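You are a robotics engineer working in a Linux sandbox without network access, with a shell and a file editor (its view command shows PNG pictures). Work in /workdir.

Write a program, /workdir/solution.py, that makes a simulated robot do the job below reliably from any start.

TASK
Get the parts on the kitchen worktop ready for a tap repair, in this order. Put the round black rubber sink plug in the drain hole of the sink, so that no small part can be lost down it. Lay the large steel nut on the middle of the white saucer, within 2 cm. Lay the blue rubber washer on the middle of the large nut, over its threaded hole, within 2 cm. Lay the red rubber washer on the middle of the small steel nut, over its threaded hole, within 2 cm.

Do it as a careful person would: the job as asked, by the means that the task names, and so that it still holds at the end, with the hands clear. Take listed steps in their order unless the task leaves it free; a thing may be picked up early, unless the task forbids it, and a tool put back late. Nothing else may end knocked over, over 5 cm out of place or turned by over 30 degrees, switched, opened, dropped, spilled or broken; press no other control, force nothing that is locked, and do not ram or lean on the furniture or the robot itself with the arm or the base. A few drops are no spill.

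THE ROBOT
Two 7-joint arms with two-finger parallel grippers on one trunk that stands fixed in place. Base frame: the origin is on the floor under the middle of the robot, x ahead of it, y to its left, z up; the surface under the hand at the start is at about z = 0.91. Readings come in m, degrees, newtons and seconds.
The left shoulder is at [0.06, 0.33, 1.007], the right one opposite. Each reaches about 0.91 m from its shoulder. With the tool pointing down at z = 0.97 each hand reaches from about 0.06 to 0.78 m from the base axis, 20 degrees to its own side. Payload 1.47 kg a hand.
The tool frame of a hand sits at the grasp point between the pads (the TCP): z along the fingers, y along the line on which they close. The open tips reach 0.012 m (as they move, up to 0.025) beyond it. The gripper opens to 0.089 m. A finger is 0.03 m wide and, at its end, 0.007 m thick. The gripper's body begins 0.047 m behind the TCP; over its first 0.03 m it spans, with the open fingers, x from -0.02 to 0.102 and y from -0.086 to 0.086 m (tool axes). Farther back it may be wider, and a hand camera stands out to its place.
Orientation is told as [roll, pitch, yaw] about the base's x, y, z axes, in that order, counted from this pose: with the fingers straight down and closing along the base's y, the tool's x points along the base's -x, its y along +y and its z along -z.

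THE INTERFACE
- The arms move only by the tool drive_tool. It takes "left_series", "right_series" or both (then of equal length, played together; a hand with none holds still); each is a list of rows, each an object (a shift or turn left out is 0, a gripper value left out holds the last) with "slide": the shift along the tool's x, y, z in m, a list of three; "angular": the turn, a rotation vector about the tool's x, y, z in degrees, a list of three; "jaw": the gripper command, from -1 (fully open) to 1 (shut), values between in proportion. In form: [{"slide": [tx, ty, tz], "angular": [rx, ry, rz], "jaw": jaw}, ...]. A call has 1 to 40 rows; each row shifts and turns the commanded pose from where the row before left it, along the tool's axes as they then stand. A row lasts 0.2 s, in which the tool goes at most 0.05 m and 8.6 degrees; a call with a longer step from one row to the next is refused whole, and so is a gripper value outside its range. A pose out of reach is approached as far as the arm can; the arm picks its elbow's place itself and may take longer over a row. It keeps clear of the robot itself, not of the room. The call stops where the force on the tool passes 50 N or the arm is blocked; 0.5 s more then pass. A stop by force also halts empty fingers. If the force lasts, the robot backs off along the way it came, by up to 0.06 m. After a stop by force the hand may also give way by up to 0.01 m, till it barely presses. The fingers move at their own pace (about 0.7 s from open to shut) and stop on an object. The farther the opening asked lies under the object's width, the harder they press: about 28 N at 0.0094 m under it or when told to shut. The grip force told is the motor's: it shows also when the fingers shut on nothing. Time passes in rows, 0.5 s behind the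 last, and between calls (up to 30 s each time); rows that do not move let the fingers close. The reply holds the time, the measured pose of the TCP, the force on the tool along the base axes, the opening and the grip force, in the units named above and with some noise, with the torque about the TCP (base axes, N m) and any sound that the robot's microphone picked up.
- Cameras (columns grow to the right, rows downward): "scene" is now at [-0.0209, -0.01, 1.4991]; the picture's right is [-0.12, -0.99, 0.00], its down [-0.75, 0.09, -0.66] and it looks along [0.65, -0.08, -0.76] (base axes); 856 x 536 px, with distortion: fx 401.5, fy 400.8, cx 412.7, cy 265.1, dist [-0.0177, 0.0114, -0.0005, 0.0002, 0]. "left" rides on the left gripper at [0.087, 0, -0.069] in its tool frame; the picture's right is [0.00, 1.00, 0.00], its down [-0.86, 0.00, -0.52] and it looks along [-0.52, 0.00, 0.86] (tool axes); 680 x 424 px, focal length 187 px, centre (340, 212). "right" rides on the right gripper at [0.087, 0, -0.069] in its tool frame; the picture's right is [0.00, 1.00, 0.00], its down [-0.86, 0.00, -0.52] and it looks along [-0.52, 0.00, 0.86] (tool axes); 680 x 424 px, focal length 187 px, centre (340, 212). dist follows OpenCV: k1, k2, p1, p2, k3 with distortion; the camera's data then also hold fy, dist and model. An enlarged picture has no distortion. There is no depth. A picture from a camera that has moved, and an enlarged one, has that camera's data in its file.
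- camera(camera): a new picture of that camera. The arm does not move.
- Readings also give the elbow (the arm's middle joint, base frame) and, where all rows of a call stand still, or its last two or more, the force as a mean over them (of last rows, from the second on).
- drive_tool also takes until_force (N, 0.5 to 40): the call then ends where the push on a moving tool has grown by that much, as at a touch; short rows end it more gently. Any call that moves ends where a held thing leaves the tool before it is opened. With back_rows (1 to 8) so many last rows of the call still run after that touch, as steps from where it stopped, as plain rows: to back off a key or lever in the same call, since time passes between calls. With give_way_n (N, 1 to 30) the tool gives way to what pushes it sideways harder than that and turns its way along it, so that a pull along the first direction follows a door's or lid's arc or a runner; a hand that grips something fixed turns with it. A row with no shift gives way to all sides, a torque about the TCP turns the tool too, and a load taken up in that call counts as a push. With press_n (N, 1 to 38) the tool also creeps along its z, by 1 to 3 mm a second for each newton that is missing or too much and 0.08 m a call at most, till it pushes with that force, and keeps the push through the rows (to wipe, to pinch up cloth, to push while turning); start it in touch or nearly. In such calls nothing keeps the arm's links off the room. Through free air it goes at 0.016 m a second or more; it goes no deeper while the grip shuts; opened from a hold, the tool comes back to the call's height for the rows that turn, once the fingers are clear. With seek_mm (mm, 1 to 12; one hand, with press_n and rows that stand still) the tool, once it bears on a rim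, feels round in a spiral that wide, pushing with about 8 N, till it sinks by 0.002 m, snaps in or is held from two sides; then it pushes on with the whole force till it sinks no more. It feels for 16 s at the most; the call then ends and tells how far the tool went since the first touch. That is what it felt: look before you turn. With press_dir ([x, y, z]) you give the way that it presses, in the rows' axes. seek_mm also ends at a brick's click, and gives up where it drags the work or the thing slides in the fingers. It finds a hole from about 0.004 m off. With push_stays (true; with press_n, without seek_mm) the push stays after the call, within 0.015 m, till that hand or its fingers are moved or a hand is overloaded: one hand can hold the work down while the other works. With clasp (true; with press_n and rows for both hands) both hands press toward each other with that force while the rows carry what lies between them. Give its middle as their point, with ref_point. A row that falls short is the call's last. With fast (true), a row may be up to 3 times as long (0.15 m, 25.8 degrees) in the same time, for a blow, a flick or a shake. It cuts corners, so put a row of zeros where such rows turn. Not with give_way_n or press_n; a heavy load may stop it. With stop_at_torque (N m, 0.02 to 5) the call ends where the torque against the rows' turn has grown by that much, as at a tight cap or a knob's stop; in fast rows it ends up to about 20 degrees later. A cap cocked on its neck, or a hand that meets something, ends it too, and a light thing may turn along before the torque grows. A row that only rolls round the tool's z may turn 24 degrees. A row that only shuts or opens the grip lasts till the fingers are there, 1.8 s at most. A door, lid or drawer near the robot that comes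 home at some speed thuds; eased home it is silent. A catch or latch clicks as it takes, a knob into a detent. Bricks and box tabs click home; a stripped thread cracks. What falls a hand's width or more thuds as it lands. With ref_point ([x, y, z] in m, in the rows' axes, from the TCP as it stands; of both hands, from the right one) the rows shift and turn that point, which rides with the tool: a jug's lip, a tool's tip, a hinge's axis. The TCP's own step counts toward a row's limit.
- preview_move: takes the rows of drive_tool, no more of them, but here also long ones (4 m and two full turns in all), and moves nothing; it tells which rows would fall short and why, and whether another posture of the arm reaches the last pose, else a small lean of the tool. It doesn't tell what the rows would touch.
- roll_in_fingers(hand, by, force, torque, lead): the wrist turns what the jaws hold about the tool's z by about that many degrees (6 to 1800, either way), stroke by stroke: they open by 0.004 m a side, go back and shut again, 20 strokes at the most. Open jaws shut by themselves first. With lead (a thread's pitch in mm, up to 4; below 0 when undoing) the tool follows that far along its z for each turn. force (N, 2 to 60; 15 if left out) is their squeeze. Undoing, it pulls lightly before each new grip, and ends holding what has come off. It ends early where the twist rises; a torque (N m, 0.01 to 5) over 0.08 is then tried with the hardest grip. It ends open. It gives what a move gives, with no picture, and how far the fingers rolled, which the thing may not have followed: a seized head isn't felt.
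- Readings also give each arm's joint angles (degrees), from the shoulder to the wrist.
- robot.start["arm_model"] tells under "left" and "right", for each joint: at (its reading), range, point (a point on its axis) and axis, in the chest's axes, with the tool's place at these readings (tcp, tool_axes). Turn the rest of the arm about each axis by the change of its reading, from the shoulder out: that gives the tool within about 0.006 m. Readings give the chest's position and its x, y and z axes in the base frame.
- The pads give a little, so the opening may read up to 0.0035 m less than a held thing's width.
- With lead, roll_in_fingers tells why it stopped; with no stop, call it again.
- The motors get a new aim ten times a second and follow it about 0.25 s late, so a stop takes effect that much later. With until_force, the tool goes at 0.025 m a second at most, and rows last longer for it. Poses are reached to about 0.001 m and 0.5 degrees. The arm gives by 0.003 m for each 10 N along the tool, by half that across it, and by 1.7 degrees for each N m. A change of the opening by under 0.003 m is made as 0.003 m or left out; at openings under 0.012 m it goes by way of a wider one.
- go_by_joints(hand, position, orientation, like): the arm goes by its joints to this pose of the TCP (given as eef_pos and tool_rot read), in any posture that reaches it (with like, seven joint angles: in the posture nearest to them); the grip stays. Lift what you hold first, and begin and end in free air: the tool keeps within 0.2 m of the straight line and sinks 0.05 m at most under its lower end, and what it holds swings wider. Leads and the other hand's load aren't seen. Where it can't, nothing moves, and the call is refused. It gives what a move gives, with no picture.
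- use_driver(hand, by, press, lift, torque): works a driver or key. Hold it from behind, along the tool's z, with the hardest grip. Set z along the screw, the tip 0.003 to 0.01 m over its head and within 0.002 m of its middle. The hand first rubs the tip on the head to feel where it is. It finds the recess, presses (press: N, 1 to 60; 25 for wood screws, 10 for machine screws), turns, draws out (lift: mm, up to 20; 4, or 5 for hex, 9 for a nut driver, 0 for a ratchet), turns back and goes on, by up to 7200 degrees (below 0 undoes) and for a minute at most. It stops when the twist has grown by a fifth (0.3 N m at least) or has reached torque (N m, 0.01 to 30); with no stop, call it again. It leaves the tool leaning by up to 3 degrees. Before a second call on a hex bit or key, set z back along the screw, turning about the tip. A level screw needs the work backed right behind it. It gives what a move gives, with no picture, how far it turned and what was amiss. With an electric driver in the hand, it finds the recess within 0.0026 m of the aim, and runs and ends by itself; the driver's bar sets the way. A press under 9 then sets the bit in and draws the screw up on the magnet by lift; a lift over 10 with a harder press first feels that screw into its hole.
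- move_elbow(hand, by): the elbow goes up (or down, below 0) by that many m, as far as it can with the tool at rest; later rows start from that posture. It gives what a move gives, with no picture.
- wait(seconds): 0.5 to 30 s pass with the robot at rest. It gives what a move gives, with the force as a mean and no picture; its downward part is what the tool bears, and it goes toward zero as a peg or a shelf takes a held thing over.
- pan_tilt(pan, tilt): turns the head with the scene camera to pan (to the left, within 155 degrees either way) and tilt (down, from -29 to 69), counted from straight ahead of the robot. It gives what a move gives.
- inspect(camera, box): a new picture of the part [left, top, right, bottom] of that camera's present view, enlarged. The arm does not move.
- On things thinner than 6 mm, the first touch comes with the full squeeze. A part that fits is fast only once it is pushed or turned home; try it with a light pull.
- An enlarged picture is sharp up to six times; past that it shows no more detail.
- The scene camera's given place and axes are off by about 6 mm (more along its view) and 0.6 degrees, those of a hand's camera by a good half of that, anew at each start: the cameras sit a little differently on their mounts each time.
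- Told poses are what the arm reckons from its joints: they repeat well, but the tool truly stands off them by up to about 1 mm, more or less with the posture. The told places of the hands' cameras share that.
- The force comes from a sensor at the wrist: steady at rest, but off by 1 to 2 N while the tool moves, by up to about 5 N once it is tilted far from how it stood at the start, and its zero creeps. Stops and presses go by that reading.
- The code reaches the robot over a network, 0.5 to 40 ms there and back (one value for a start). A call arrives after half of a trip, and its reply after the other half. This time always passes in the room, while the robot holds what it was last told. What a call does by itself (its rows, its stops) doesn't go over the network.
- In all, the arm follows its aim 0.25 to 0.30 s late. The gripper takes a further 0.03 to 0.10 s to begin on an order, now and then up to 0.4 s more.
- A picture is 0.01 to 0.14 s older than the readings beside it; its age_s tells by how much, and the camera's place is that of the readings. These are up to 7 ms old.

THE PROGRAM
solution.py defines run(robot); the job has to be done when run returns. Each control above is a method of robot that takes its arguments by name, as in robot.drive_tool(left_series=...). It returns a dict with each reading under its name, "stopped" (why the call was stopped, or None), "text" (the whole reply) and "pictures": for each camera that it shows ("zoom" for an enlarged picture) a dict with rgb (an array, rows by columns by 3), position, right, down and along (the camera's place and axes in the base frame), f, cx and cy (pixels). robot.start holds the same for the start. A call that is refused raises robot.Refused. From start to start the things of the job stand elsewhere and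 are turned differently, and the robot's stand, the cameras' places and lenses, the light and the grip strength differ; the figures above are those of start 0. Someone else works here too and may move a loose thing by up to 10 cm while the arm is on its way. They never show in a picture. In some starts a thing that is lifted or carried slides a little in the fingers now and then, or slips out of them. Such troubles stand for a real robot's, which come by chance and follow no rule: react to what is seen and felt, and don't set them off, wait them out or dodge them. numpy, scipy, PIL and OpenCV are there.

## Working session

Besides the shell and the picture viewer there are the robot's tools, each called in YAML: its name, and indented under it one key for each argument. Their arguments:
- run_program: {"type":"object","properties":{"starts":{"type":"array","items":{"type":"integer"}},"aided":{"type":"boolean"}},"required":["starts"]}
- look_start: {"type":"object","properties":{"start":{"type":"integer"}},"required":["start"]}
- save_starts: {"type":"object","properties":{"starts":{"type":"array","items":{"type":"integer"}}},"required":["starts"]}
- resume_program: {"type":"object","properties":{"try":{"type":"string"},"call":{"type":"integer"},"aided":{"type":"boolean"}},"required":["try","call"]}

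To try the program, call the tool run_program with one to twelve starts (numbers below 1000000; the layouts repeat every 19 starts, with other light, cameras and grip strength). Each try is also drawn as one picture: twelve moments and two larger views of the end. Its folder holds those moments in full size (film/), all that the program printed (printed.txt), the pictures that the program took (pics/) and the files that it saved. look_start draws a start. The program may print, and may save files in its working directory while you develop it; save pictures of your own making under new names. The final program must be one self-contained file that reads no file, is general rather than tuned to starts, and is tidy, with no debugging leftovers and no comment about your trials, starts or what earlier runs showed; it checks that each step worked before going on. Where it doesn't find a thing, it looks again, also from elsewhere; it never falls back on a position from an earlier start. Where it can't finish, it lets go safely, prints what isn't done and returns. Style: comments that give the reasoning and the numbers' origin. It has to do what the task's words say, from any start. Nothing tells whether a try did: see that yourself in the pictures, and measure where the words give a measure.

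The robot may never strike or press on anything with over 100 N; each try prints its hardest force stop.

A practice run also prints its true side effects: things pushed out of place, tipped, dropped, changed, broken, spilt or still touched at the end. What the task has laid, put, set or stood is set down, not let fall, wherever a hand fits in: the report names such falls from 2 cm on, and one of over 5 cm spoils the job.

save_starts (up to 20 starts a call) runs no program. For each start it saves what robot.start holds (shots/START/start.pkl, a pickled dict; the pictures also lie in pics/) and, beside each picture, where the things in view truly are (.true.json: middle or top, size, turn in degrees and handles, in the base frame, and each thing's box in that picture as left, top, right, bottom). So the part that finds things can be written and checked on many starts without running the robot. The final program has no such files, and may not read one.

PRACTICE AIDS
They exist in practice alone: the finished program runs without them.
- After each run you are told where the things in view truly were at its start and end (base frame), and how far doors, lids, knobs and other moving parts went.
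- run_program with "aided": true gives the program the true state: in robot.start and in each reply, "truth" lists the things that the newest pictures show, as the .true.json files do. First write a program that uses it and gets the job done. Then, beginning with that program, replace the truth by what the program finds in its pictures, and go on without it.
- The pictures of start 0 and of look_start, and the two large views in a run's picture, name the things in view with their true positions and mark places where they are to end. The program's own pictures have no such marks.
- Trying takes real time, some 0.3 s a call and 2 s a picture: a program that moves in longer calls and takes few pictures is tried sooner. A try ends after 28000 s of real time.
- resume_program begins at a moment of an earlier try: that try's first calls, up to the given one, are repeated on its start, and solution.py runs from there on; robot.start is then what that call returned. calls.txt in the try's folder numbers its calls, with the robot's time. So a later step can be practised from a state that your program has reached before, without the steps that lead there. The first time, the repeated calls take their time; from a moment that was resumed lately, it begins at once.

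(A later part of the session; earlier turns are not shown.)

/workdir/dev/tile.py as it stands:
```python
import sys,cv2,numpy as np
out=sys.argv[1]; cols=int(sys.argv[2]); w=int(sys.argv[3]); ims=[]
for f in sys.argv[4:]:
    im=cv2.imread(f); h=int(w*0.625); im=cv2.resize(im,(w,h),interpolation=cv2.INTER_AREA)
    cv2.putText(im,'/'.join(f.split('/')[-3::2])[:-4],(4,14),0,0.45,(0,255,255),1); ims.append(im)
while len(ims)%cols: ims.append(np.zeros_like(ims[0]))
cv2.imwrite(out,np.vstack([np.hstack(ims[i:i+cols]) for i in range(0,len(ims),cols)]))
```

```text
truly, at the start (base frame, m): sink plug middle [0.614, 0.09, 0.925], turned 62.0 degrees; sink outlet top [0.575, 0.345, 0.767], turned -90.0 degrees; m sixteen nut middle [0.447, -0.215, 0.916], turned 65.0 degrees; saucer middle [0.509, -0.558, 0.919], turned -33.0 degrees; trap washer middle [0.359, -0.245, 0.911], turned -47.0 degrees; hose washer middle [0.332, -0.515, 0.911], turned 49.0 degrees; m ten nut middle [0.306, -0.347, 0.914], turned 161.0 degrees; key tag middle [0.37, -0.519, 0.911], turned 0.0 degrees; tap lever middle [0.673, 0.026, 1.064], turned to -0.0 degrees (shut 0.0, open 28.0); dish cloth middle [0.658, 0.105, 0.997], its own corners [[0.683, 0.07, 0.944], [0.648, 0.156, 0.957], [0.629, 0.151, 0.958], [0.661, 0.064, 0.945]], 20% lying open; dishwasher power key middle [0.298, -0.107, 0.835], slid to -0.0 (shut 0.0, open 0.003); dishwasher start key middle [0.298, -0.315, 0.815], slid to -0.0 (shut 0.0, open 0.003); dishwasher eco key middle [0.298, -0.15, 0.835], slid to -0.0 (shut 0.0, open 0.003); dishwasher rinse key middle [0.298, -0.226, 0.835], slid to -0.0 (shut 0.0, open 0.003); dishwasher quick key middle [0.298, -0.188, 0.835], slid to -0.0 (shut 0.0, open 0.003)
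truly, at the end (base frame, m): sink plug middle [0.574, 0.343, 0.78], turned 85.0 degrees; sink outlet top [0.575, 0.345, 0.767], turned -90.0 degrees; m sixteen nut middle [0.509, -0.559, 0.921], turned 41.0 degrees; saucer middle [0.509, -0.558, 0.919], turned -33.0 degrees; trap washer middle [0.508, -0.559, 0.929], turned -51.0 degrees; hose washer middle [0.307, -0.347, 0.919], turned 59.0 degrees; m ten nut middle [0.306, -0.347, 0.914], turned 161.0 degrees; key tag middle [0.37, -0.519, 0.911], turned 0.0 degrees; tea towel middle [0.071, 0.615, 1.019], its own corners [[0.079, 0.648, 0.643], [0.067, 0.59, 0.647], [0.031, 0.6, 1.242], [0.073, 0.649, 1.228]], 4% lying open; dishwasher start key middle [0.298, -0.315, 0.815], slid to -0.0 (shut 0.0, open 0.003); dishwasher rinse key middle [0.298, -0.226, 0.835], slid to -0.0 (shut 0.0, open 0.003); dishwasher quick key middle [0.298, -0.188, 0.835], slid to -0.0 (shut 0.0, open 0.003); cutlery drawer middle [0.498, -0.74, 0.797], slid to 0.0 (shut 0.0, open 0.42); dishwasher eco key middle [0.298, -0.15, 0.835], slid to -0.0 (shut 0.0, open 0.003)
truly, parts that move: tap lever turns from 0 (shut) to 28 (open) degrees: -0 at the start, -0 to -0 on the way, -0 at the end; dishwasher power key slides from 0 (shut) to 3 (open) mm: -0 at the start, -0 to -0 on the way, -0 at the end; dishwasher start key slides from 0 (shut) to 3 (open) mm: -0 at the start, -0 to -0 on the way, -0 at the end; dishwasher eco key slides from 0 (shut) to 3 (open) mm: -0 at the start, -0 to -0 on the way, -0 at the end; dishwasher rinse key slides from 0 (shut) to 3 (open) mm: -0 at the start, -0 to -0 on the way, -0 at the end; dishwasher quick key slides from 0 (shut) to 3 (open) mm: -0 at the start, -0 to -0 on the way, -0 at the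 end; cutlery drawer slides from 0 (shut) to 420 (open) mm: 0 at the start, 0 to 0 on the way, 0 at the end; kettle switch turns from 0 (shut) to 14 (open) degrees: 0 at the start, 0 to 0 on the way, 0 at the end
The sink plug is on the drain, 0.002 m from its middle.
The large nut is on the saucer, 0.001 m from its middle.
The blue washer is on the large nut, 0.002 m from its middle.
The red washer is on the small nut, 0.001 m from its middle.

start 302: the program ran to its end; ended at 205 s after 132 calls; force stops 0; side effects: none; picture: runs/050_start302/film.png
truly, at the start (base frame, m): sink plug middle [0.579, -0.025, 0.925], turned 16.0 degrees; sink outlet top [0.525, 0.345, 0.767], turned -90.0 degrees; m sixteen nut middle [0.448, -0.228, 0.916], turned 121.0 degrees; saucer middle [0.531, -0.45, 0.919], turned -102.0 degrees; trap washer middle [0.488, -0.287, 0.911], turned 16.0 degrees; hose washer middle [0.41, -0.561, 0.911], turned -68.0 degrees; m ten nut middle [0.537, -0.293, 0.914], turned -73.0 degrees; key tag middle [0.32, -0.538, 0.911], turned 0.0 degrees; sponge middle [0.582, 0.6, 0.926]; dishwasher start key middle [0.248, -0.315, 0.815], slid to -0.0 (shut 0.0, open 0.003); washing-up liquid bottle middle [0.715, 0.6, 1.04], turned -48.0 degrees; soap pump middle [0.791, 0.555, 1.125], slid to -0.0 (shut 0.0, open 0.013); hand soap bottle middle [0.798, 0.574, 1.001], turned -20.0 degrees; tap lever middle [0.623, 0.026, 1.064], turned to -0.0 degrees (shut 0.0, open 28.0)
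truly, at the end (base frame, m): sink plug middle [0.523, 0.346, 0.78], turned 7.0 degrees; sink outlet top [0.525, 0.345, 0.767], turned -90.0 degrees; m sixteen nut middle [0.531, -0.45, 0.921], turned 79.0 degrees; saucer middle [0.531, -0.45, 0.919], turned -102.0 degrees; trap washer middle [0.53, -0.45, 0.929], turned 3.0 degrees; hose washer middle [0.538, -0.293, 0.919], turned -43.0 degrees; m ten nut middle [0.537, -0.293, 0.914], turned -73.0 degrees; key tag middle [0.32, -0.538, 0.911], turned 0.0 degrees; tea towel middle [0.021, 0.615, 1.019], its own corners [[0.029, 0.648, 0.643], [0.017, 0.59, 0.647], [-0.019, 0.6, 1.242], [0.023, 0.649, 1.228]], 4% lying open; dishwasher start key middle [0.248, -0.315, 0.815], slid to -0.0 (shut 0.0, open 0.003); dishwasher rinse key middle [0.248, -0.226, 0.835], slid to -0.0 (shut 0.0, open 0.003); checked hand towel middle [-0.108, 0.621, 1.023], its own corners [[-0.215, 0.61, 0.655], [-0.053, 0.595, 0.656], [-0.126, 0.571, 1.222], [-0.098, 0.649, 1.219]], 5% lying open; dishwasher quick key middle [0.248, -0.188, 0.835], slid to -0.0 (shut 0.0, open 0.003); cutlery drawer middle [0.448, -0.74, 0.797], slid to 0.0 (shut 0.0, open 0.42); sponge middle [0.582, 0.6, 0.926]; kettle switch middle [0.58, -0.707, 0.948], turned to 0.0 degrees (shut 0.0, open 14.0)
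truly, parts that move: dishwasher start key slides from 0 (shut) to 3 (open) mm: -0 at the start, -0 to -0 on the way, -0 at the end; soap pump slides from 0 (shut) to 13 (open) mm: -0 at the start, -0 to -0 on the way, -0 at the end; tap lever turns from 0 (shut) to 28 (open) degrees: -0 at the start, -0 to -0 on the way, -0 at the end; kettle switch turns from 0 (shut) to 14 (open) degrees: 0 at the start, 0 to 0 on the way, 0 at the end; kettle lid turns from 0 (shut) to 82 (open) degrees: -0 at the start, -0 to -0 on the way, -0 at the end; cutlery drawer slides from 0 (shut) to 420 (open) mm: 0 at the start, 0 to 0 on the way, 0 at the end; portion drawer slides from 0 (shut) to 420 (open) mm: 0 at the start, 0 to 0 on the way, 0 at the end; dishwasher rinse key slides from 0 (shut) to 3 (open) mm: -0 at the start, -0 to -0 on the way, -0 at the end
The sink plug is on the drain, 0.003 m from its middle.
The large nut is on the saucer, 0.001 m from its middle.
The blue washer is on the large nut, 0.002 m from its middle.
The red washer is on the small nut, 0.001 m from its middle.

start 303: the program ran to its end; ended at 87 s after 24 calls; force stops 0; side effects: none; picture: runs/050_start303/film.png
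truly, at the start (base frame, m): sink plug middle [0.711, 0.64, 0.925], turned 126.0 degrees; sink outlet top [0.525, 0.945, 0.767], turned -90.0 degrees; m sixteen nut middle [0.369, 0.414, 0.916], turned 80.0 degrees; saucer middle [0.553, 0.377, 0.919], turned 63.0 degrees; trap washer middle [0.443, 0.339, 0.911], turned 31.0 degrees; hose washer middle [0.469, 0.097, 0.911], turned 93.0 degrees; m ten nut middle [0.54, 0.106, 0.914], turned 86.0 degrees; kettle lid middle [0.661, -0.039, 1.136], turned to -0.0 degrees (shut 0.0, open 82.0); key tag middle [0.412, 0.19, 0.911], turned 0.0 degrees; kettle switch middle [0.58, -0.107, 0.948], turned to 0.0 degrees (shut 0.0, open 14.0); kettle middle [0.666, -0.064, 1.03], turned -78.0 degrees; kettle base middle [0.66, -0.035, 0.921], turned -78.0 degrees; cutlery drawer middle [0.448, -0.14, 0.797], slid to 0.0 (shut 0.0, open 0.42); dishwasher start key middle [0.248, 0.285, 0.815], slid to -0.0 (shut 0.0, open 0.003); tap lever middle [0.623, 0.626, 1.064], turned to -0.0 degrees (shut 0.0, open 28.0)
truly, at the end (base frame, m): sink plug middle [0.711, 0.64, 0.925], turned 126.0 degrees; sink outlet top [0.525, 0.945, 0.767], turned -90.0 degrees; m sixteen nut middle [0.369, 0.414, 0.916], turned 80.0 degrees; saucer middle [0.553, 0.377, 0.919], turned 63.0 degrees; trap washer middle [0.443, 0.339, 0.911], turned 31.0 degrees; hose washer middle [0.469, 0.097, 0.911], turned 93.0 degrees; m ten nut middle [0.54, 0.106, 0.914], turned 86.0 degrees; kettle lid middle [0.661, -0.039, 1.136], turned to -0.0 degrees (shut 0.0, open 82.0); key tag middle [0.412, 0.19, 0.911], turned 0.0 degrees; kettle switch middle [0.58, -0.107, 0.948], turned to 0.0 degrees (shut 0.0, open 14.0); dishwasher start key middle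 [0.248, 0.285, 0.815], slid to -0.0 (shut 0.0, open 0.003); kettle middle [0.666, -0.064, 1.03], turned -78.0 degrees; kettle base middle [0.66, -0.035, 0.921], turned -78.0 degrees; cutlery drawer middle [0.448, -0.14, 0.797], slid to 0.0 (shut 0.0, open 0.42); tap lever middle [0.623, 0.626, 1.064], turned to -0.0 degrees (shut 0.0, open 28.0); dish cloth middle [0.608, 0.705, 0.997], its own corners [[0.633, 0.67, 0.944], [0.598, 0.756, 0.957], [0.579, 0.751, 0.958], [0.611, 0.664, 0.945]], 20% lying open
truly, parts that move: kettle lid turns from 0 (shut) to 82 (open) degrees: -0 at the start, -0 to -0 on the way, -0 at the end; kettle switch turns from 0 (shut) to 14 (open) degrees: 0 at the start, 0 to 0 on the way, 0 at the end; cutlery drawer slides from 0 (shut) to 420 (open) mm: 0 at the start, 0 to 0 on the way, 0 at the end; dishwasher start key slides from 0 (shut) to 3 (open) mm: -0 at the start, -0 to -0 on the way, -0 at the end; tap lever turns from 0 (shut) to 28 (open) degrees: -0 at the start, -0 to -0 on the way, -0 at the end
Setback: no clear way for the right hand.
Setback: no clear way for the right hand.
Setback: no clear way for the right hand.
Setback: no clear way for the right hand.
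Setback: no clear way for the right hand.
Setback: no clear way for the right hand.
Setback: no clear way for the right hand.
Setback: no clear way for the right hand.
Setback: no clear way for the right hand.
Setback: no clear way for the right hand.
Setback: no clear way for the right hand.
Not done: the sink plug is not on the drain.
Not done: the large nut is not on the saucer.
Not done: the blue washer is not on the large nut.
Not done: the red washer is not on the small nut.

start 304: the program ran to its end; ended at 198 s after 126 calls; force stops 0; side effects: none; picture: runs/050_start304/film.png
truly, at the start (base frame, m): sink plug middle [0.564, -0.01, 0.925], turned -97.0 degrees; sink outlet top [0.525, 0.295, 0.767], turned -90.0 degrees; m sixteen nut middle [0.287, -0.306, 0.916], turned -129.0 degrees; saucer middle [0.538, -0.404, 0.919], turned -86.0 degrees; trap washer middle [0.287, -0.482, 0.911], turned -51.0 degrees; hose washer middle [0.396, -0.56, 0.911], turned -19.0 degrees; m ten nut middle [0.335, -0.345, 0.914], turned -28.0 degrees; key tag middle [0.32, -0.536, 0.911], turned 0.0 degrees; sponge middle [0.582, 0.55, 0.926]; tea towel middle [0.021, 0.565, 1.019], its own corners [[0.029, 0.598, 0.643], [0.017, 0.54, 0.647], [-0.019, 0.55, 1.242], [0.023, 0.599, 1.228]], 4% lying open; kettle middle [0.666, -0.714, 1.03], turned -78.0 degrees; washing-up liquid bottle middle [0.715, 0.55, 1.04], turned -48.0 degrees; kettle switch middle [0.58, -0.757, 0.948], turned to 0.0 degrees (shut 0.0, open 14.0); kettle base middle [0.66, -0.685, 0.921], turned -78.0 degrees
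truly, at the end (base frame, m): sink plug middle [0.527, 0.297, 0.78], turned -80.0 degrees; sink outlet top [0.525, 0.295, 0.767], turned -90.0 degrees; m sixteen nut middle [0.537, -0.404, 0.921], turned -150.0 degrees; saucer middle [0.538, -0.404, 0.919], turned -86.0 degrees; trap washer middle [0.536, -0.402, 0.929], turned -39.0 degrees; hose washer middle [0.336, -0.345, 0.919], turned -2.0 degrees; m ten nut middle [0.335, -0.345, 0.914], turned -28.0 degrees; key tag middle [0.32, -0.536, 0.911], turned 0.0 degrees; dishwasher start key middle [0.248, -0.365, 0.815], slid to -0.0 (shut 0.0, open 0.003); sponge middle [0.582, 0.55, 0.926]; tea towel middle [0.021, 0.565, 1.019], its own corners [[0.029, 0.598, 0.643], [0.017, 0.54, 0.647], [-0.019, 0.55, 1.242], [0.023, 0.599, 1.228]], 4% lying open; washing-up liquid bottle middle [0.715, 0.55, 1.04], turned -48.0 degrees; cutlery drawer middle [0.448, -0.79, 0.797], slid to 0.0 (shut 0.0, open 0.42); kettle switch middle [0.58, -0.757, 0.948], turned to 0.0 degrees (shut 0.0, open 14.0)
truly, parts that move: kettle switch turns from 0 (shut) to 14 (open) degrees: 0 at the start, 0 to 0 on the way, 0 at the end; cutlery drawer slides from 0 (shut) to 420 (open) mm: 0 at the start, 0 to 0 on the way, 0 at the end; tap lever turns from 0 (shut) to 28 (open) degrees: -0 at the start, -0 to -0 on the way, -0 at the end; soap pump slides from 0 (shut) to 13 (open) mm: -0 at the start, -0 to -0 on the way, -0 at the end; dishwasher door turns from 0 (shut) to 89 (open) degrees: 0 at the start, 0 to 0 on the way, 0 at the end; portion drawer slides from 0 (shut) to 420 (open) mm: 0 at the start, 0 to 0 on the way, 0 at the end; dishwasher start key slides from 0 (shut) to 3 (open) mm: -0 at the start, -0 to -0 on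 the way, -0 at the end
The sink plug is on the drain, 0.003 m from its middle.
The large nut is on the saucer, 0.001 m from its middle.
The blue washer is on the large nut, 0.002 m from its middle.
The red washer is on the small nut, 0.001 m from its middle.

start 305: the program ran to its end; ended at 215 s after 146 calls; force stops 0; side effects: none; picture: runs/050_start305/film.png
truly, at the start (base frame, m): sink plug middle [0.602, -0.128, 0.925], turned 114.0 degrees; sink outlet top [0.525, 0.345, 0.767], turned -90.0 degrees; m sixteen nut middle [0.262, -0.445, 0.916], turned -7.0 degrees; saucer middle [0.413, -0.299, 0.919], turned 168.0 degrees; trap washer middle [0.287, -0.216, 0.911], turned 119.0 degrees; hose washer middle [0.469, -0.575, 0.911], turned 154.0 degrees; m ten nut middle [0.537, -0.444, 0.914], turned 151.0 degrees; key tag middle [0.32, -0.519, 0.911], turned 0.0 degrees; tap lever middle [0.623, 0.026, 1.064], turned to -0.0 degrees (shut 0.0, open 28.0); dish cloth middle [0.608, 0.105, 0.997], its own corners [[0.633, 0.07, 0.944], [0.598, 0.156, 0.957], [0.579, 0.151, 0.958], [0.611, 0.064, 0.945]], 20% lying open; kettle lid middle [0.661, -0.639, 1.136], turned to -0.0 degrees (shut 0.0, open 82.0); kettle switch middle [0.58, -0.707, 0.948], turned to 0.0 degrees (shut 0.0, open 14.0); dishwasher start key middle [0.248, -0.315, 0.815], slid to -0.0 (shut 0.0, open 0.003); kettle middle [0.666, -0.664, 1.03], turned -78.0 degrees; kettle base middle [0.66, -0.635, 0.921], turned -78.0 degrees
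truly, at the end (base frame, m): sink plug middle [0.524, 0.343, 0.78], turned 128.0 degrees; sink outlet top [0.525, 0.345, 0.767], turned -90.0 degrees; m sixteen nut middle [0.413, -0.299, 0.921], turned 24.0 degrees; saucer middle [0.413, -0.299, 0.919], turned 168.0 degrees; trap washer middle [0.412, -0.3, 0.929], turned 112.0 degrees; hose washer middle [0.537, -0.445, 0.919], turned -175.0 degrees; m ten nut middle [0.537, -0.444, 0.914], turned 151.0 degrees; key tag middle [0.32, -0.519, 0.911], turned 0.0 degrees; dishwasher start key middle [0.248, -0.315, 0.815], slid to -0.0 (shut 0.0, open 0.003); checked hand towel middle [-0.108, 0.621, 1.023], its own corners [[-0.215, 0.61, 0.655], [-0.053, 0.595, 0.656], [-0.126, 0.571, 1.222], [-0.098, 0.649, 1.219]], 5% lying open; cutlery drawer middle [0.448, -0.74, 0.797], slid to 0.0 (shut 0.0, open 0.42); kettle switch middle [0.58, -0.707, 0.948], turned to 0.0 degrees (shut 0.0, open 14.0); sponge middle [0.582, 0.6, 0.926]
truly, parts that move: tap lever turns from 0 (shut) to 28 (open) degrees: -0 at the start, -0 to -0 on the way, -0 at the end; kettle lid turns from 0 (shut) to 82 (open) degrees: -0 at the start, -0 to -0 on the way, -0 at the end; kettle switch turns from 0 (shut) to 14 (open) degrees: 0 at the start, 0 to 0 on the way, 0 at the end; dishwasher start key slides from 0 (shut) to 3 (open) mm: -0 at the start, -0 to -0 on the way, -0 at the end; cutlery drawer slides from 0 (shut) to 420 (open) mm: 0 at the start, 0 to 0 on the way, 0 at the end; dishwasher door turns from 0 (shut) to 89 (open) degrees: 0 at the start, 0 to 0 on the way, 0 at the end; dishwasher power key slides from 0 (shut) to 3 (open) mm: -0 at the start, -0 to -0 on the way, -0 at the end; dishwasher rinse key slides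 from 0 (shut) to 3 (open) mm: -0 at the start, -0 to -0 on the way, -0 at the end
The sink plug is on the drain, 0.003 m from its middle.
The large nut is on the saucer, 0.001 m from its middle.
The blue washer is on the large nut, 0.001 m from its middle.
The red washer is on the small nut, 0.001 m from its middle.
```

View /workdir/runs/050_start303/film.png

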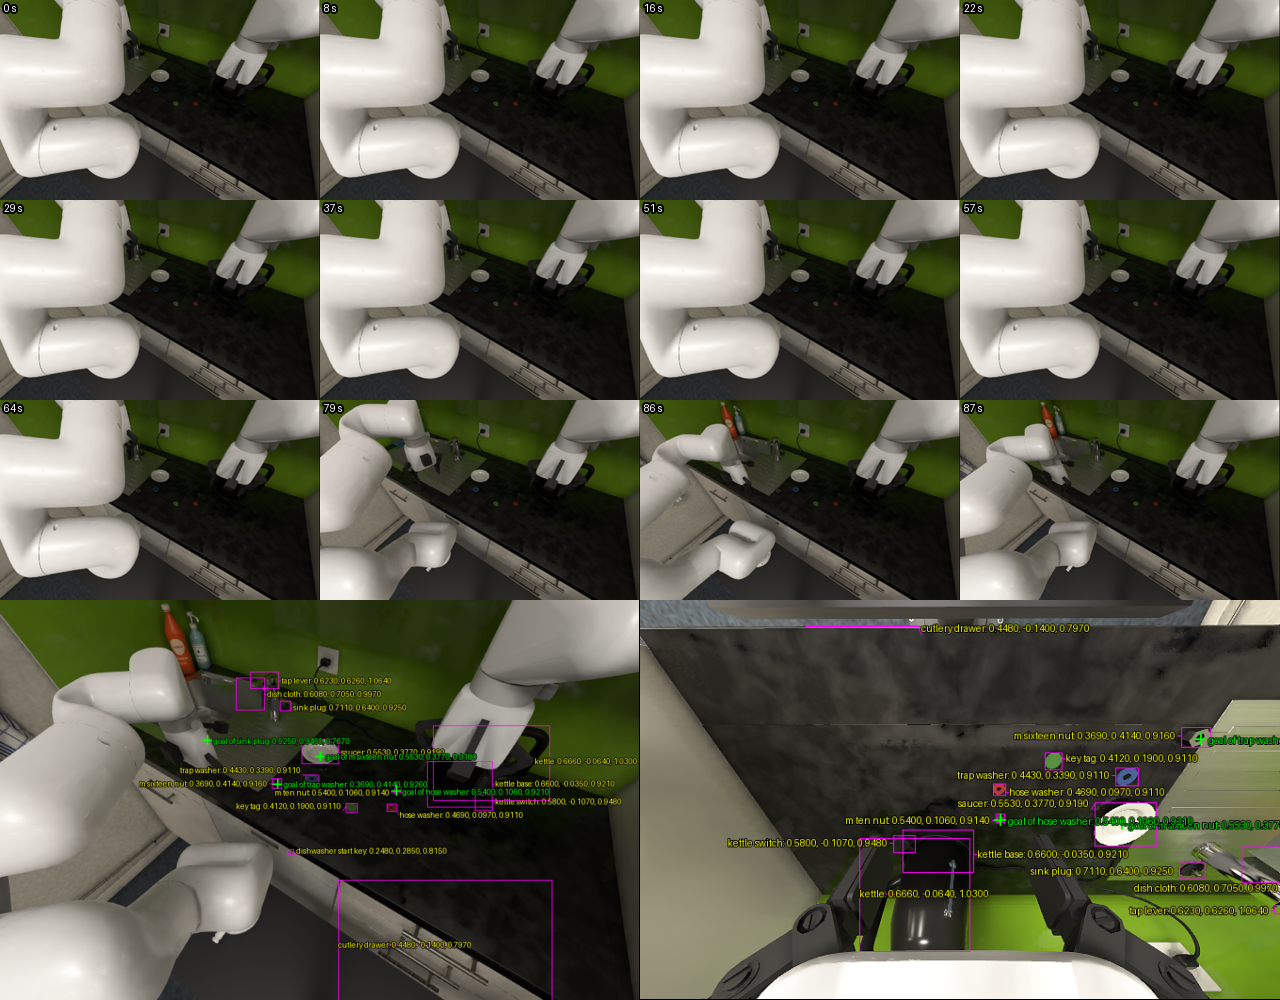

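```bash
cd /workdir; ls runs/050_start303 runs/050_start303/pics; cut -c1-330 runs/050_start303/calls.txt; ls runs/050_start296/pics runs/050_start298/pics | tr '\n' ' '
```

```text
runs/050_start303:
calls.txt
film
film.png
pics
printed.txt
solution.py

runs/050_start303/pics:
000_left.json
000_left.png
000_right.json
000_right.png
000_scene.json
000_scene.png
001_left.json
001_left.png
002_right.json
002_right.png
003_left.json
003_left.png
005_right.json
005_right.png
006_left.json
006_left.png
008_right.json
008_right.png
009_left.json
009_left.png
011_right.json
011_right.png
012_left.json
012_left.png
014_right.json
014_right.png
015_left.json
015_left.png
017_right.json
017_right.png
018_left.json
018_left.png
020_right.json
020_right.png
021_left.json
021_left.png
023_right.json
023_right.png
024_left.json
024_left.png
026_right.json
026_right.png
027_left.json
027_left.png
029_right.json
029_right.png
1 1.5 s camera
2 1.5 s camera
3 8.4 s camera
4 8.5 s camera
5 15.6 s camera
6 15.6 s camera
7 22.5 s camera
8 22.5 s camera
9 29.5 s camera
10 29.5 s camera
11 36.5 s camera
12 36.5 s camera
13 43.5 s camera
14 43.5 s camera
15 50.5 s camera
16 50.5 s camera
17 57.4 s camera
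18 57.4 s camera
19 64.2 s camera
20 64.3 s camera
21 79.4 s drive_tool
22 83.2 s drive_tool
23 86.1 s drive_tool
24 87.3 s move_elbow
runs/050_start296/pics: 000_left.json 000_left.png 000_right.json 000_right.png 000_scene.json 000_scene.png 001_left.json 001_left.png 002_right.json 002_right.png 018_zoom.json 018_zoom.png 019_zoom.json 019_zoom.png 020_zoom.json 020_zoom.png 022_scene.json 022_scene.png 023_zoom.json 023_zoom.png 024_zoom.json 024_zoom.png 026_scene.json 026_scene.png 027_zoom.json 027_zoom.png 029_scene.json 029_scene.png 030_zoom.json 030_zoom.png 031_zoom.json 031_zoom.png 032_zoom.json 032_zoom.png 033_zoom.json 033_zoom.png 036_scene.json 036_scene.png 037_zoom.json 037_zoom.png 039_scene.json 039_scene.png 040_zoom.json 040_zoom.png 045_zoom.json 045_zoom.png 050_zoom.json 050_zoom.png 061_zoom.json 061_zoom.png 062_zoom.json 062_zoom.png 064_zoom.json 064_zoom.png 075_zoom.json 075_zoom.png 090_zoom.json 090_zoom.png 092_zoom.json 092_zoom.png 103_zoom.json 103_zoom.png 112_zoom.json 112_zoom.png 113_zoom.json 113_zoom.png 115_scene.json 115_scene.png 116_zoom.json 116_zoom.png 117_zoom.json 117_zoom.png 119_scene.json 119_scene.png 120_zoom.json 120_zoom.png 121_zoom.json 121_zoom.png 122_zoom.json 122_zoom.png 123_zoom.json 123_zoom.png 124_zoom.json 124_zoom.png 125_zoom.json 125_zoom.png 127_scene.json 127_scene.png 128_zoom.json 128_zoom.png 130_scene.json 130_scene.png 131_zoom.json 131_zoom.png 138_zoom.json 138_zoom.png 141_zoom.json 141_zoom.png 143_zoom.json 143_zoom.png 152_zoom.json 152_zoom.png 153_zoom.json 153_zoom.png 154_zoom.json 154_zoom.png 162_zoom.json 162_zoom.png 163_zoom.json 163_zoom.png 166_zoom.json 166_zoom.png 169_zoom.json 169_zoom.png 178_zoom.json 178_zoom.png 179_zoom.json 179_zoom.png 180_zoom.json 180_zoom.png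 188_zoom.json 188_zoom.png 192_zoom.json 192_zoom.png 194_zoom.json 194_zoom.png 203_zoom.json 203_zoom.png 204_zoom.json 204_zoom.png 205_zoom.json 205_zoom.png 213_zoom.json 213_zoom.png 214_zoom.json 214_zoom.png  runs/050_start298/pics: 000_left.json 000_left.png 000_right.json 000_right.png 000_scene.json 000_scene.png 001_left.json 001_left.png 002_right.json 002_right.png 018_zoom.json 018_zoom.png 019_zoom.json 019_zoom.png 020_zoom.json 020_zoom.png 021_zoom.json 021_zoom.png 022_zoom.json 022_zoom.png 023_zoom.json 023_zoom.png 026_scene.json 026_scene.png 027_zoom.json 027_zoom.png 028_zoom.json 028_zoom.png 029_zoom.json 029_zoom.png 030_zoom.json 030_zoom.png 033_scene.json 033_scene.png 034_zoom.json 034_zoom.png 036_scene.json 036_scene.png 037_zoom.json 037_zoom.png 042_zoom.json 042_zoom.png 047_zoom.json 047_zoom.png 049_zoom.json 049_zoom.png 051_zoom.json 051_zoom.png 063_zoom.json 063_zoom.png 073_zoom.json 073_zoom.png 074_zoom.json 074_zoom.png 082_zoom.json 082_zoom.png 083_zoom.json 083_zoom.png 086_zoom.json 086_zoom.png 095_zoom.json 095_zoom.png 097_zoom.json 097_zoom.png 098_zoom.json 098_zoom.png 099_zoom.json 099_zoom.png 107_zoom.json 107_zoom.png 108_zoom.json 108_zoom.png 112_zoom.json 112_zoom.png 113_zoom.json 113_zoom.png 115_zoom.json 115_zoom.png 126_zoom.json 126_zoom.png 127_zoom.json 127_zoom.png 128_zoom.json 128_zoom.png 136_zoom.json 136_zoom.png 139_zoom.json 139_zoom.png 140_zoom.json 140_zoom.png 142_zoom.json 142_zoom.png 152_zoom.json 152_zoom.png 153_zoom.json 153_zoom.png 154_zoom.json 154_zoom.png 162_zoom.json 162_zoom.png 163_zoom.json 163_zoom.png 
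```

```bash
cd /workdir && cat src/20_arm.py
```

```text
# --------------------------------------------------------------------------------------------------
# The robot's body, as balls. Shapes were measured from its outline in pictures.
# --------------------------------------------------------------------------------------------------

FULL_OPENING = 0.089
FINGER_WIDTH, FINGER_TIP = 0.03, 0.007
CAMERA_IN_TOOL = np.array([0.087, 0.0, -0.069])
CAMERA_SQUINT = 31 * DEG                        # by which the hand's camera looks at the fingers
HEAD_AND_MAST = (0.09, (-0.102, 0, 0.7), (-0.102, 0, 1.45), (-0.03, 0, 1.5))
SHOULDER_RADIUS = 0.118                         # what the first link sweeps as it turns

LINK_RODS = (                                   # left arm: joint (from 0) that carries it, radius, line
    (1, 0.058, (0, -0.06, 0), (0, -0.06, 0.1), (0, 0, 0.11), (0, 0, 0.24)),
    (2, 0.052, (0, 0, -0.05), (0.052, -0.015, 0), (0.052, 0.07, 0)),
    (3, 0.05, (0, 0.07, 0), (-0.078, 0.05, 0.09), (-0.078, 0, 0.12), (-0.078, 0, 0.2)),
    (4, 0.04, (0, 0, -0.15), (0, 0.055, -0.07), (0, 0.055, 0)),
    (5, 0.04, (0, 0.03, 0), (0, -0.015, 0), (-0.076, 0, 0), (-0.076, 0, 0.08)),
)
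HAND_RODS = (                                   # in the tool's axes: radius, line
    (0.042, (0, 0, -0.17), (0, 0, -0.13)),                                  # flange
    (0.035, (0, -0.02, -0.105), (0, 0.02, -0.105)),                         # body
    (0.026, (0, -0.029, -0.07), (0, 0.029, -0.07)),
    (0.014, (0, -0.05, -0.145), (0, 0.05, -0.145)),                         # connectors
    (0.02, (-0.04, 0, -0.082), (-0.04, 0, -0.102)),                         # box on the back
    (0.011, (0.04, 0, -0.112), (0.078, 0, -0.085)),                         # camera bracket
    (0.021, (0.088, 0, -0.072), (0.088, 0, -0.073)),                        # camera
)


def tip_length(opening):
    """How far the fingertips stand out beyond the TCP, felt on the worktop at these openings."""
    return np.interp(opening, (0, 0.008, 0.027, 0.036, 0.045, 0.058, 0.071, 0.089),
                     (0.0243, 0.0251, 0.025, 0.0245, 0.0234, 0.0214, 0.0186, 0.0123))


def balls_along(radius, *corners):
    """Rows of [x, y, z, radius] that lie close enough together to fill a bent rod."""
    centres = [corners[0]]
    for a, b in zip(corners, corners[1:]):
        count = int(np.linalg.norm(np.subtract(b, a)) / max(radius, 0.014)) + 1
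        centres.extend(np.linspace(a, b, count + 1)[1:])
    return np.column_stack([centres, np.full(len(centres), radius)])


def finger_balls(opening):
    """A finger thickens from its tip up to the knee of its linkage."""
    tip, balls = tip_length(opening), []
    for side in (-1, 1):
        for radius, x, (y0, z0), (y1, z1) in ((0.008, -0.008, (0.002, 0.008), (0.011, 0.035)),
                                              (0.008, 0.008, (0.002, 0.008), (0.011, 0.035)),
                                              (0.016, 0.0, (0.01, 0.048), (0.03, 0.072))):
            balls.append(balls_along(radius, (x, side * (opening / 2 + y0), tip - z0),
                                     (x, side * (opening / 2 + y1), tip - z1)))
    return np.vstack(balls)


def tool_axes(poses):
    """The tool's x, y and z axes, as columns."""
    (ch, ct, cr), (sh, st, sr) = (np.moveaxis(f(poses[..., 3:]), -1, 0) for f in (np.cos, np.sin))
    ahead = np.stack([ch, sh, 0 * ch], -1)
    left = np.stack([-sh * cr, ch * cr, sr], -1)
    up = np.stack([sh * sr, -ch * sr, cr], -1)
    ct, st = ct[..., None], st[..., None]
    return np.stack([ct * ahead + st * up, -left, st * ahead - ct * up], -1)


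def as_poses(positions, axes):
    x, y, z = np.moveaxis(axes, (-1, -2), (0, 1))
    angles = np.arctan2(y[0], -y[1]), np.arctan2(x[2], -z[2]), -np.arcsin(y[2])
    return np.concatenate([positions, np.stack(angles, -1)], -1)


def shifted(poses, shift):
    poses = np.array(poses, float)
    poses[..., :3] += shift
    return poses


def between(start, end):
    """The step from pose to pose, with the heading turning the shorter way."""
    step = end - start
    step[..., 3] = (step[..., 3] + np.pi) % (2 * np.pi) - np.pi
    return step


def stride(step):
    """Size of a step between poses: a radian of turn moves the wrist by about 0.2 m."""
    return np.linalg.norm(step * (1, 1, 1, 0.2, 0.2, 0.2), axis=-1)


class Arm:
    """Kinematics of one arm, for many postures at once."""

    def __init__(self, model, chest, side):
        # Turn the given joints back, from the wrist inward, to get the arm at zero readings.
        points = np.vstack([model["point"], model["tcp"]]) + chest
        axes = np.vstack([model["axis"], model["tool_axes"]]).astype(float)
        axes /= np.linalg.norm(axes, axis=1, keepdims=True)
        for joint in range(6, -1, -1):
            undo = Rotation.from_rotvec(-axes[joint] * model["at"][joint] * DEG)
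            points[joint + 1:] = undo.apply(points[joint + 1:] - points[joint]) + points[joint]
            axes[joint + 1:] = undo.apply(axes[joint + 1:])
        self.points, self.axes, self.tool = points, axes[:7], axes[7:].T
        self.shoulder, self.side = points[1], side
        self.skew = np.cross(np.eye(3), self.axes[:, None])
        self.limits = np.array(model["range"]) * DEG
        self.limits[3, 0] = 28 * DEG            # the elbow is straight at 23 degrees
        self.limits[5] = (-88 * DEG, 135 * DEG)  # folded further, the hand meets the forearm
        self.links = [(joint, balls_along(*rod) * (1, side, 1, 1)) for joint, *rod in LINK_RODS]
        self.hand = np.vstack([balls_along(*rod) for rod in HAND_RODS])

    def frames(self, joints):
        """Origins and axes of the seven links and of the tool, for rows of joint angles."""
        angle = joints[..., None, None]
        turns = np.eye(3) + np.sin(angle) * self.skew + (1 - np.cos(angle)) * (self.skew @ self.skew)
        origins, axes = [np.tile(self.points[0], (len(joints), 1))], [turns[:, 0]]
        for joint in range(1, 8):
            origins.append(origins[-1] + axes[-1] @ (self.points[joint] - self.points[joint - 1]))
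            axes.append(axes[-1] @ (turns[:, joint] if joint < 7 else self.tool))
        return np.stack(origins, 1), np.stack(axes, 1)

    def follow(self, joints, paths):
        """Postures along paths (count, steps, 6), and how far the tool stays behind each pose.

        drive_tool takes the least joint motion that follows its rows, and so does this.
        """
        joints = np.broadcast_to(joints, (len(paths), 7))
        postures, misses = [], []
        for poses in paths.swapaxes(0, 1):
            for _ in range(2):
                origins, axes = self.frames(joints)
                hinges = (axes[:, :7] @ self.axes[..., None])[..., 0]
                jacobian = np.concatenate([np.cross(hinges, origins[:, 7:] - origins[:, :7]),
                                           0.3 * hinges], 2)
                twist = np.cross(axes[:, 7], tool_axes(poses), axis=1).sum(2) / 2
                error = np.hstack([poses[:, :3] - origins[:, 7], 0.3 * twist])
                damped = jacobian.swapaxes(1, 2) @ jacobian + 1e-4 * np.eye(6)
                change = (jacobian @ np.linalg.solve(damped, error[..., None]))[..., 0]
                joints = joints + np.clip(change, -0.3, 0.3)
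            postures.append(joints)
            misses.append(np.linalg.norm(error, axis=1))
        return np.stack(postures, 1), np.stack(misses, 1)

    def balls(self, joints, fingers):
        """Centres (postures, balls, 3), radii, and the part each ball is of: 0 arm, 1 hand, 2 finger."""
        origins, axes = self.frames(joints)
        groups = self.links + [(7, self.hand), (7, fingers)]
        centres = [origins[:, None, i] + balls[:, :3] @ axes[:, i].swapaxes(1, 2) for i, balls in groups]
        parts = np.repeat([0] * len(self.links) + [1, 2], [len(balls) for _, balls in groups])
        return np.concatenate(centres, 1), np.concatenate([balls[:, 3] for _, balls in groups]), parts


# --------------------------------------------------------------------------------------------------
# Planning
# --------------------------------------------------------------------------------------------------

LEAST_ROOM = 0.008      # covers the error of the kitchen's model and of its place
TIGHT_ROOM = 0.002      # has to do for a grasp that cannot be had with more; the hand feels its way
AMPLE_ROOM = 0.035      # more than this is not worth a detour
ARM_MARGIN = 0.01       # extra for the links, whose touch the wrist's sensor would not feel
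SELF_MARGIN = 0.03      # extra toward the robot's own body, where it stops short by itself
TRAVEL_HEIGHT = 0.026   # extra under travelling fingers: so high is the tallest loose thing


def subdivide(corners, step):
    """Poses along straight legs between corners (count, corners, 6), at most a step apart."""
    legs = [corners[:, :1]]
    for a, b in zip(corners.swapaxes(0, 1), corners.swapaxes(0, 1)[1:]):
        share = np.linspace(0, 1, int(stride(b - a).max() / step) + 2)[1:, None]
        legs.append(a[:, None] + share * (b - a)[:, None])
    return np.concatenate(legs, 1)


class Planner:
    """Finds ways for one arm from where it stands."""

    def __init__(self, kitchen, arm, joints, pose, fingers, other_arm):
        self.kitchen, self.arm, self.joints, self.pose, self.fingers = kitchen, arm, joints, pose, fingers
        body = np.array([*balls_along(*HEAD_AND_MAST), *other_arm])
        self.from_body = Field(lambda points: (cdist(points, body[:, :3]) - body[:, 3]).min(1),
                               (-0.4, -1, 0.7), (0.95, 1.2, 1.6), 0.04)

    def room(self, postures, misses, travelling=True):
        """Least clearance in each posture; being out of reach or near a joint's end counts too."""
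        joints = postures.reshape(-1, 7)
        centres, radii, parts = self.arm.balls(joints, self.fingers)
        counter = self.kitchen.from_counter(centres) - radii
        # The counter's height is well known, so a little more than the travel height is ample.
        counter[:, parts == 2] = 3 * (counter[:, parts == 2] - TRAVEL_HEIGHT) if travelling else np.inf
        furniture = np.minimum(self.kitchen.from_fixtures(centres) - radii, counter)
        distance = np.minimum(furniture - ARM_MARGIN * (parts == 0),
                              self.from_body(centres) - radii - SELF_MARGIN)
        own_shoulder = np.linalg.norm(centres[:, parts > 0] - self.arm.shoulder, axis=2).min(1) - 0.14
        slack = np.minimum(joints - self.arm.limits[:, 0], self.arm.limits[:, 1] - joints).min(1)
        # Twisted past a right angle, the upper arm tends to roll over into a posture with little range.
        twist = 0.012 + 0.04 * np.maximum(100 * DEG - np.abs(joints[:, 2]), 0)
        room = np.min([distance.min(1), own_shoulder, 0.1 * slack, twist,
                       AMPLE_ROOM * (1.5 - misses.ravel() / 0.004)], axis=0)
        return np.minimum(room, AMPLE_ROOM).reshape(misses.shape)

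    def unwound(self, poses):
        """The poses with headings that keep the last joint nearest to the middle of its range."""
        def bearing(pose):
            return np.arctan2(pose[..., 1] - self.arm.shoulder[1], pose[..., 0] - self.arm.shoulder[0])
        middle = self.pose[3] - self.arm.side * self.joints[6] + bearing(poses) - bearing(self.pose)
        poses = np.array(poses)
        poses[..., 3] += 2 * np.pi * np.round((middle - poses[..., 3]) / (2 * np.pi))
        return poses

    def rate(self, options):
        """Least room of each option (count, poses, 6): a pose to travel to and the approach from it."""
        options = self.unwound(options)
        way = np.linspace(self.pose, options[:, 0], 16, axis=1)
        postures, misses = self.arm.follow(self.joints, np.concatenate([way, options], 1))
        postures, misses = postures[:, 16:], misses[:, 16:]
        return np.minimum(self.room(postures[:, :1], misses[:, :1])[:, 0],
                          self.room(postures, misses, travelling=False).min(1))

    def route(self, option, way_in, fall):
        """Corners of a clear way to an option, or None. With a load, fall tells where a slip would be bad.

        Corners are drawn at random round a first guess, and drawn again round the best of them.
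        The guesses are the straight line and, out of a tight place, the way that led into it.
        """
        def judge(corners, step):
            paths = subdivide(corners, step)
            postures, misses = self.arm.follow(self.joints, paths)
            room = self.room(postures, misses)
            # The elbow's place at the goal depends on the way there, so the approach is checked with it.
            approach = self.arm.follow(postures[:, -1], np.tile(option, (len(paths), 1, 1)))
            last = self.room(*approach, travelling=False).min(1)
            # A way may start or end in a tighter place than is allowed, provided that it gets no tighter.
            least = np.minimum(room[:, 0], np.maximum(room[:, -1], TIGHT_ROOM)) - 0.001
            breach = (np.maximum(np.minimum(LEAST_ROOM, least) - room.min(1), 0)
                      + np.maximum(min(LEAST_ROOM, promised - 0.001) - last, 0))
            risk = 30 * np.minimum(fall(paths[:, 1:, :3]), 0.4) if fall else 0
            pinch = (1 - room[:, 1:] / AMPLE_ROOM) ** 2
            cost = (stride(np.diff(paths, axis=1)) * (1 + 12 * pinch + risk)).sum(1) + 300 * breach
            return cost, breach, paths, room

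        option, promised = self.unwound(option), self.rate(option[None])[0]
        goal = option[0]
        direct = np.array([[self.pose, goal]])
        _, (breach,), (path,), (room,) = judge(direct, 0.01)
        falls = fall(path[:, :3]) if fall else np.zeros(2)
        if (breach == 0 and room.min() > min(*room[[0, -1]], 0.025) - 0.002
                and falls.max() < falls[[0, -1]].max() + 0.02):
            return direct[0]
        guesses = [(np.linspace(self.pose, goal, 4), 1.0), (np.linspace(self.pose, goal, 5), 1.5)]
        if way_in is not None:
            back = self.unwound(way_in[-2::-1][:3])
            guesses.insert(1, (np.vstack([self.pose, back, (back[-1] + goal) / 2, goal]), 0.4))
        for mean, spread in guesses:
            scatter = np.zeros_like(mean)
            scatter[1:-1] = spread * np.array([0.08, 0.08, 0.05, 0.5, 0.25, 0.08])
            best = mean[None]
            for _ in range(10):
                # Each corner is drawn with a spread of its own, so that a good one may stay put.
                draws = RANDOM.normal(mean, scatter * RANDOM.uniform(0, 1.6, (60, len(mean), 1)))
                corners = np.concatenate([best, draws])
                best = corners[np.argsort(judge(corners, 0.03)[0])[:8]]
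                mean, scatter = best.mean(0), 0.5 * scatter + 0.5 * best.std(0)
            cost, breach, _, _ = judge(best, 0.008)
            if breach[cost.argmin()] == 0:
                return best[cost.argmin()]
        return None

    def legs(self, corners):
        """The end and the least room of each leg; none turns by so much that its way is in doubt."""
        path = subdivide(corners[None], 0.008)[0]
        room = self.room(*self.arm.follow(self.joints, path[None]))[0]
        first = 0
        for index in range(1, len(path)):
            at_corner = np.isclose(path[index], corners[1:]).all(1).any()
            if at_corner or abs(path[index, 3] - path[first, 3]) > 150 * DEG:
                yield path[index], room[first:index + 1].min()
                first = index
```

save_starts:
  starts: [303]

```text
shots/303: start.pkl, pics/000_scene.true.json, pics/000_right.true.json, pics/000_left.true.json
```

```bash
cd /workdir/dev && cat /tmp/tl.py; cat mock.py | head -120; ls ../shots | tr '\n' ' '; python3 tile.py t.png 3 420 ../runs/050_start296/pics/10[3]_zoom.png ../runs/050_start296/pics/11[23]_zoom.png ../runs/050_start298/pics/0{74,82,83}_zoom.png
```

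```text
import cv2,numpy as np,glob,json,sys
def tile(fs,out,cols=3,w=420):
    ims=[]
    for f in fs:
        im=cv2.imread(f); im=cv2.resize(im,(w,int(w*424/680)),interpolation=cv2.INTER_AREA)
        im=(255*(im/255)**0.7).astype(np.uint8)
        cv2.putText(im,f.split('/')[-1][:-4],(4,16),0,.5,(0,255,255),1); ims.append(im)
        j=json.load(open(f[:-4]+'.json')); print(f,np.round(j['position'],3),np.round(j['along'],2),round(j['f']))
    while len(ims)%cols: ims.append(ims[0]*0)
    cv2.imwrite(out,np.vstack([np.hstack(ims[i:i+cols]) for i in range(0,len(ims),cols)]))
tile([glob.glob(f'{sys.argv[1]}/pics/{int(n):03d}_*.png')[0] for n in sys.argv[2:]],'/workdir/dev/t.png')
"kinematic stand-in for the robot, with truth perception"
import sys,time; sys.path.insert(0,'/workdir/dev')
import core, ortho
from core import *
NAMES={'sink plug':'sink plug','large nut':'m sixteen nut','small nut':'m ten nut','blue washer':'trap washer','red washer':'hose washer','saucer':'saucer','key tag':'key tag'}
def kitchen(xy):
    k=Kitchen(); k.origin[:2]=xy; return k
class Mock:
    class Refused(Exception): pass
    def __init__(s,i,move=None):
        s.start=ortho.start(i); T=ortho.truth(i); s.o=np.array(T['sink outlet']['top'])
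        if len([n for n in NAMES.values() if n in T])<7:
            import json,glob
            T={**json.load(open('/workdir/dev/extra.json')).get(str(i),{}),**T}
        s.K=kitchen(s.o[:2]); s.things={}
        for k in LOOSE:
            t=T.get(NAMES[k.name])
            if t is None: print('no truth',k.name); continue
            p=np.array(t['centre']); p[2]=s.K.surface(p); s.things[k]=Sighting(p,t['yaw']*DEG)
        s.things[DRAIN]=Sighting(s.o)
        s.st={k:v for k,v in s.start.items() if k!='pictures'}; s.arm={h:Arm(s.start['arm_model'][h],np.array(s.start['chest position']),sd) for h,sd in(('left',1),('right',-1))}
        s.hold=None; s.calls=0; s.pics=0; s.t=0; s.minroom=1; s.trace=[]
    def axes(s,h): return Rotation.from_euler('xyz',s.st[h+'_tool_rot'],degrees=True).as_matrix()@TOOL_AT_REST
    def drive_tool(s,until_force=None,**k):
        (key,rows),=k.items(); h=key[:-7]; s.calls+=1; assert len(rows)<=40
        p=np.array(s.st[h+'_eef_pos'],float);R=s.axes(h);q=np.radians(s.st[h+'_joint angles']);A=s.arm[h];stop=None;w=s.st[h+'_width']
        for r in rows:
            if 'jaw' in r:
                w=(1-r['jaw'])/2*0.089
                if s.hold and s.hold[0]==h and w>s.hold[1].grasp.width: s.hold=None
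                for kd,t in s.things.items():
                    d=(t.foot-p)@R
                    if kd.grasp and np.linalg.norm(d-[0,0,0.025])<0.03 and w<kd.grasp.width and not s.hold and abs(d[1])<0.012 and not any(np.linalg.norm(u.foot-t.foot-kd.top[1][0]*UP)<0.004 for kk,u in s.things.items() if kk is not kd and kd.top):
                        w=kd.grasp.width;d=(t.foot+.75*kd.height*UP-p)@R-.75*kd.height*upright(np.arctan2(R[2,0],-R[2,2]));s.hold=(h,kd,d)
                continue
            sl=np.array(r['slide']);an=np.array(r['angular']);assert np.linalg.norm(sl)<=0.05 and np.linalg.norm(an)<=8.6
            s.t+=max(0.2,np.linalg.norm(sl)/0.025 if until_force else 0)
            p=p+R@sl;R=R@Rotation.from_rotvec(an,degrees=True).as_matrix()
            if until_force in (TOUCH,PLUG_PUSH):
                if s.hold and s.hold[0]==h:
                    f=p+R@s.hold[2];z=s.K.surface(f)
                    for kd,t in s.things.items():
                        if kd is not s.hold[1] and kd.top and np.linalg.norm(t.foot[:2]-f[:2])<kd.radius: z=max(z,t.foot[2]+kd.top[1][0])
                else:
                    f=p+R[:,2]*tip_length(w)-(abs(R[2,0])*0.015+abs(R[2,1])*(w/2+.007))*UP;z=s.K.surface(f)
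                    if np.linalg.norm(s.things[PLUG].foot[:2]-f[:2])<0.025: z+=0.007
                if f[2]<z: p[2]+=z-f[2];stop='touch'
            x,y,z=R.T;pose=np.array([*p,np.arctan2(y[0],-y[1]),np.arctan2(x[2],-z[2]),-np.arcsin(y[2])])
            qq,m=A.follow(q,np.array([[pose,pose]]));q=qq[0,-1]
            c,rad,parts=A.balls(q[None],finger_balls(w));dd=(s.K.from_fixtures(c)-rad)[0];d=dd.min()
            if d<s.minroom and s.calls>6: s.minroom=d;s.where=(s.calls,h,int(parts[dd.argmin()]),(c[0,dd.argmin()]-s.K.origin).round(3))
            s.trace.append((h,q,w))
            assert m[0,-1]<0.005,m
            if s.hold and s.hold[0]==h: s.things[s.hold[1]].foot=p+R@s.hold[2]
            if stop: break
        s.t+=0.5
        s.st.update({h+'_eef_pos':p.tolist(),h+'_tool_rot':Rotation.from_matrix(R@TOOL_AT_REST).as_euler('xyz',degrees=True).tolist(),h+'_joint angles':np.degrees(q).tolist(),h+'_width':w,'stopped':stop})
        return dict(s.st)
    def move_elbow(s,hand,by):
        A=s.arm[hand];q=np.radians(s.st[hand+'_joint angles']);R=s.axes(hand);x,y,z=R.T;pose=np.array([*s.st[hand+'_eef_pos'],np.arctan2(y[0],-y[1]),np.arctan2(x[2],-z[2]),-np.arcsin(y[2])])
        for _ in range(30):
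            qs=A.follow(q+np.random.default_rng(_).normal(0,0.05,(12,7)),np.tile(pose,(12,2,1)))[0][:,-1];qs=np.vstack([q,qs])
            e=A.frames(qs)[0][:,3,2]-0.002*np.abs(qs-q).sum(1);q=qs[e.argmax()]
        s.st[hand+'_joint angles']=np.degrees(q).tolist();s.st['stopped']=None;return dict(s.st)
    def pan_tilt(s,**k): return {}
    def pic(s,c):
        s.pics+=1;p=dict(s.start['pictures'][c]);p['mock']=s
        if c!='scene': p['position']=np.array(s.st[c+'_eef_pos'])+s.axes(c)@CAMERA_IN_TOOL;p['along']=s.axes(c)@[-.52,0,.86]
        return p
    def camera(s,camera): return {'pictures':{camera:s.pic(camera)}}
    def inspect(s,camera,box): return {'pictures':{'zoom':s.pic(camera)}}
def spot(pic,kind,around,reach,settle=None,doubt=None,leeway=0):
    m=pic['mock'];t=m.things.get(kind)
    if t is None or np.abs(t.foot-around)[:2].max()>reach or abs(t.foot[2]-around[2])>0.03 or not m.K.share_in_sight(np.array(pic['position'])[None],t.foot)[0]>.5: return None
    g=Sighting(t.foot.copy(),t.turn); return settle(g) if settle else g
core.spot=spot; core.spot_flange=lambda p,d,g:d
core.camera_error=lambda *a:(np.zeros(3),1)
core.Job.locate_sink=lambda self:self.robot.o[:2]
_tr=Hand.travel
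def travel(self,options,merits,fall=None):
    t=time.time();i=_tr(self,options,merits,fall);o=options[i]
    if VERB: print('   ',self.name,(o[0,:3]-self.kitchen.origin).round(3),np.degrees(o[0,3:]).round(),'merit',np.max(merits).round(4),'n',np.isfinite(merits).sum(),'q',np.degrees(self.joints).round(),f'{time.time()-t:.1f}s')
    return i
Hand.travel=travel
VERB=True
if __name__=='__main__':
    VERB='v' in sys.argv
    for i in [int(a) for a in sys.argv[1:] if a!='v']:
        m=Mock(i);t=time.time();print('== start',i,'plug',(m.things[PLUG].foot-m.o).round(3))
        try: run(m)
        except Setback as e: print('ABORT',e)
        print('   calls',m.calls,'pics',m.pics,'robot t',round(m.t),'cpu',round(time.time()-t),'min room',round(m.minroom,4),m.where)
0 1 10 11 113 12 13 132 14 15 151 16 17 170 18 189 19 2 20 208 21 22 23 24 25 26 27 28 29 3 30 303 31 32 33 34 35 36 37 38 39 4 40 41 42 43 44 45 46 47 48 49 5 56 6 7 75 8 9 94 
```

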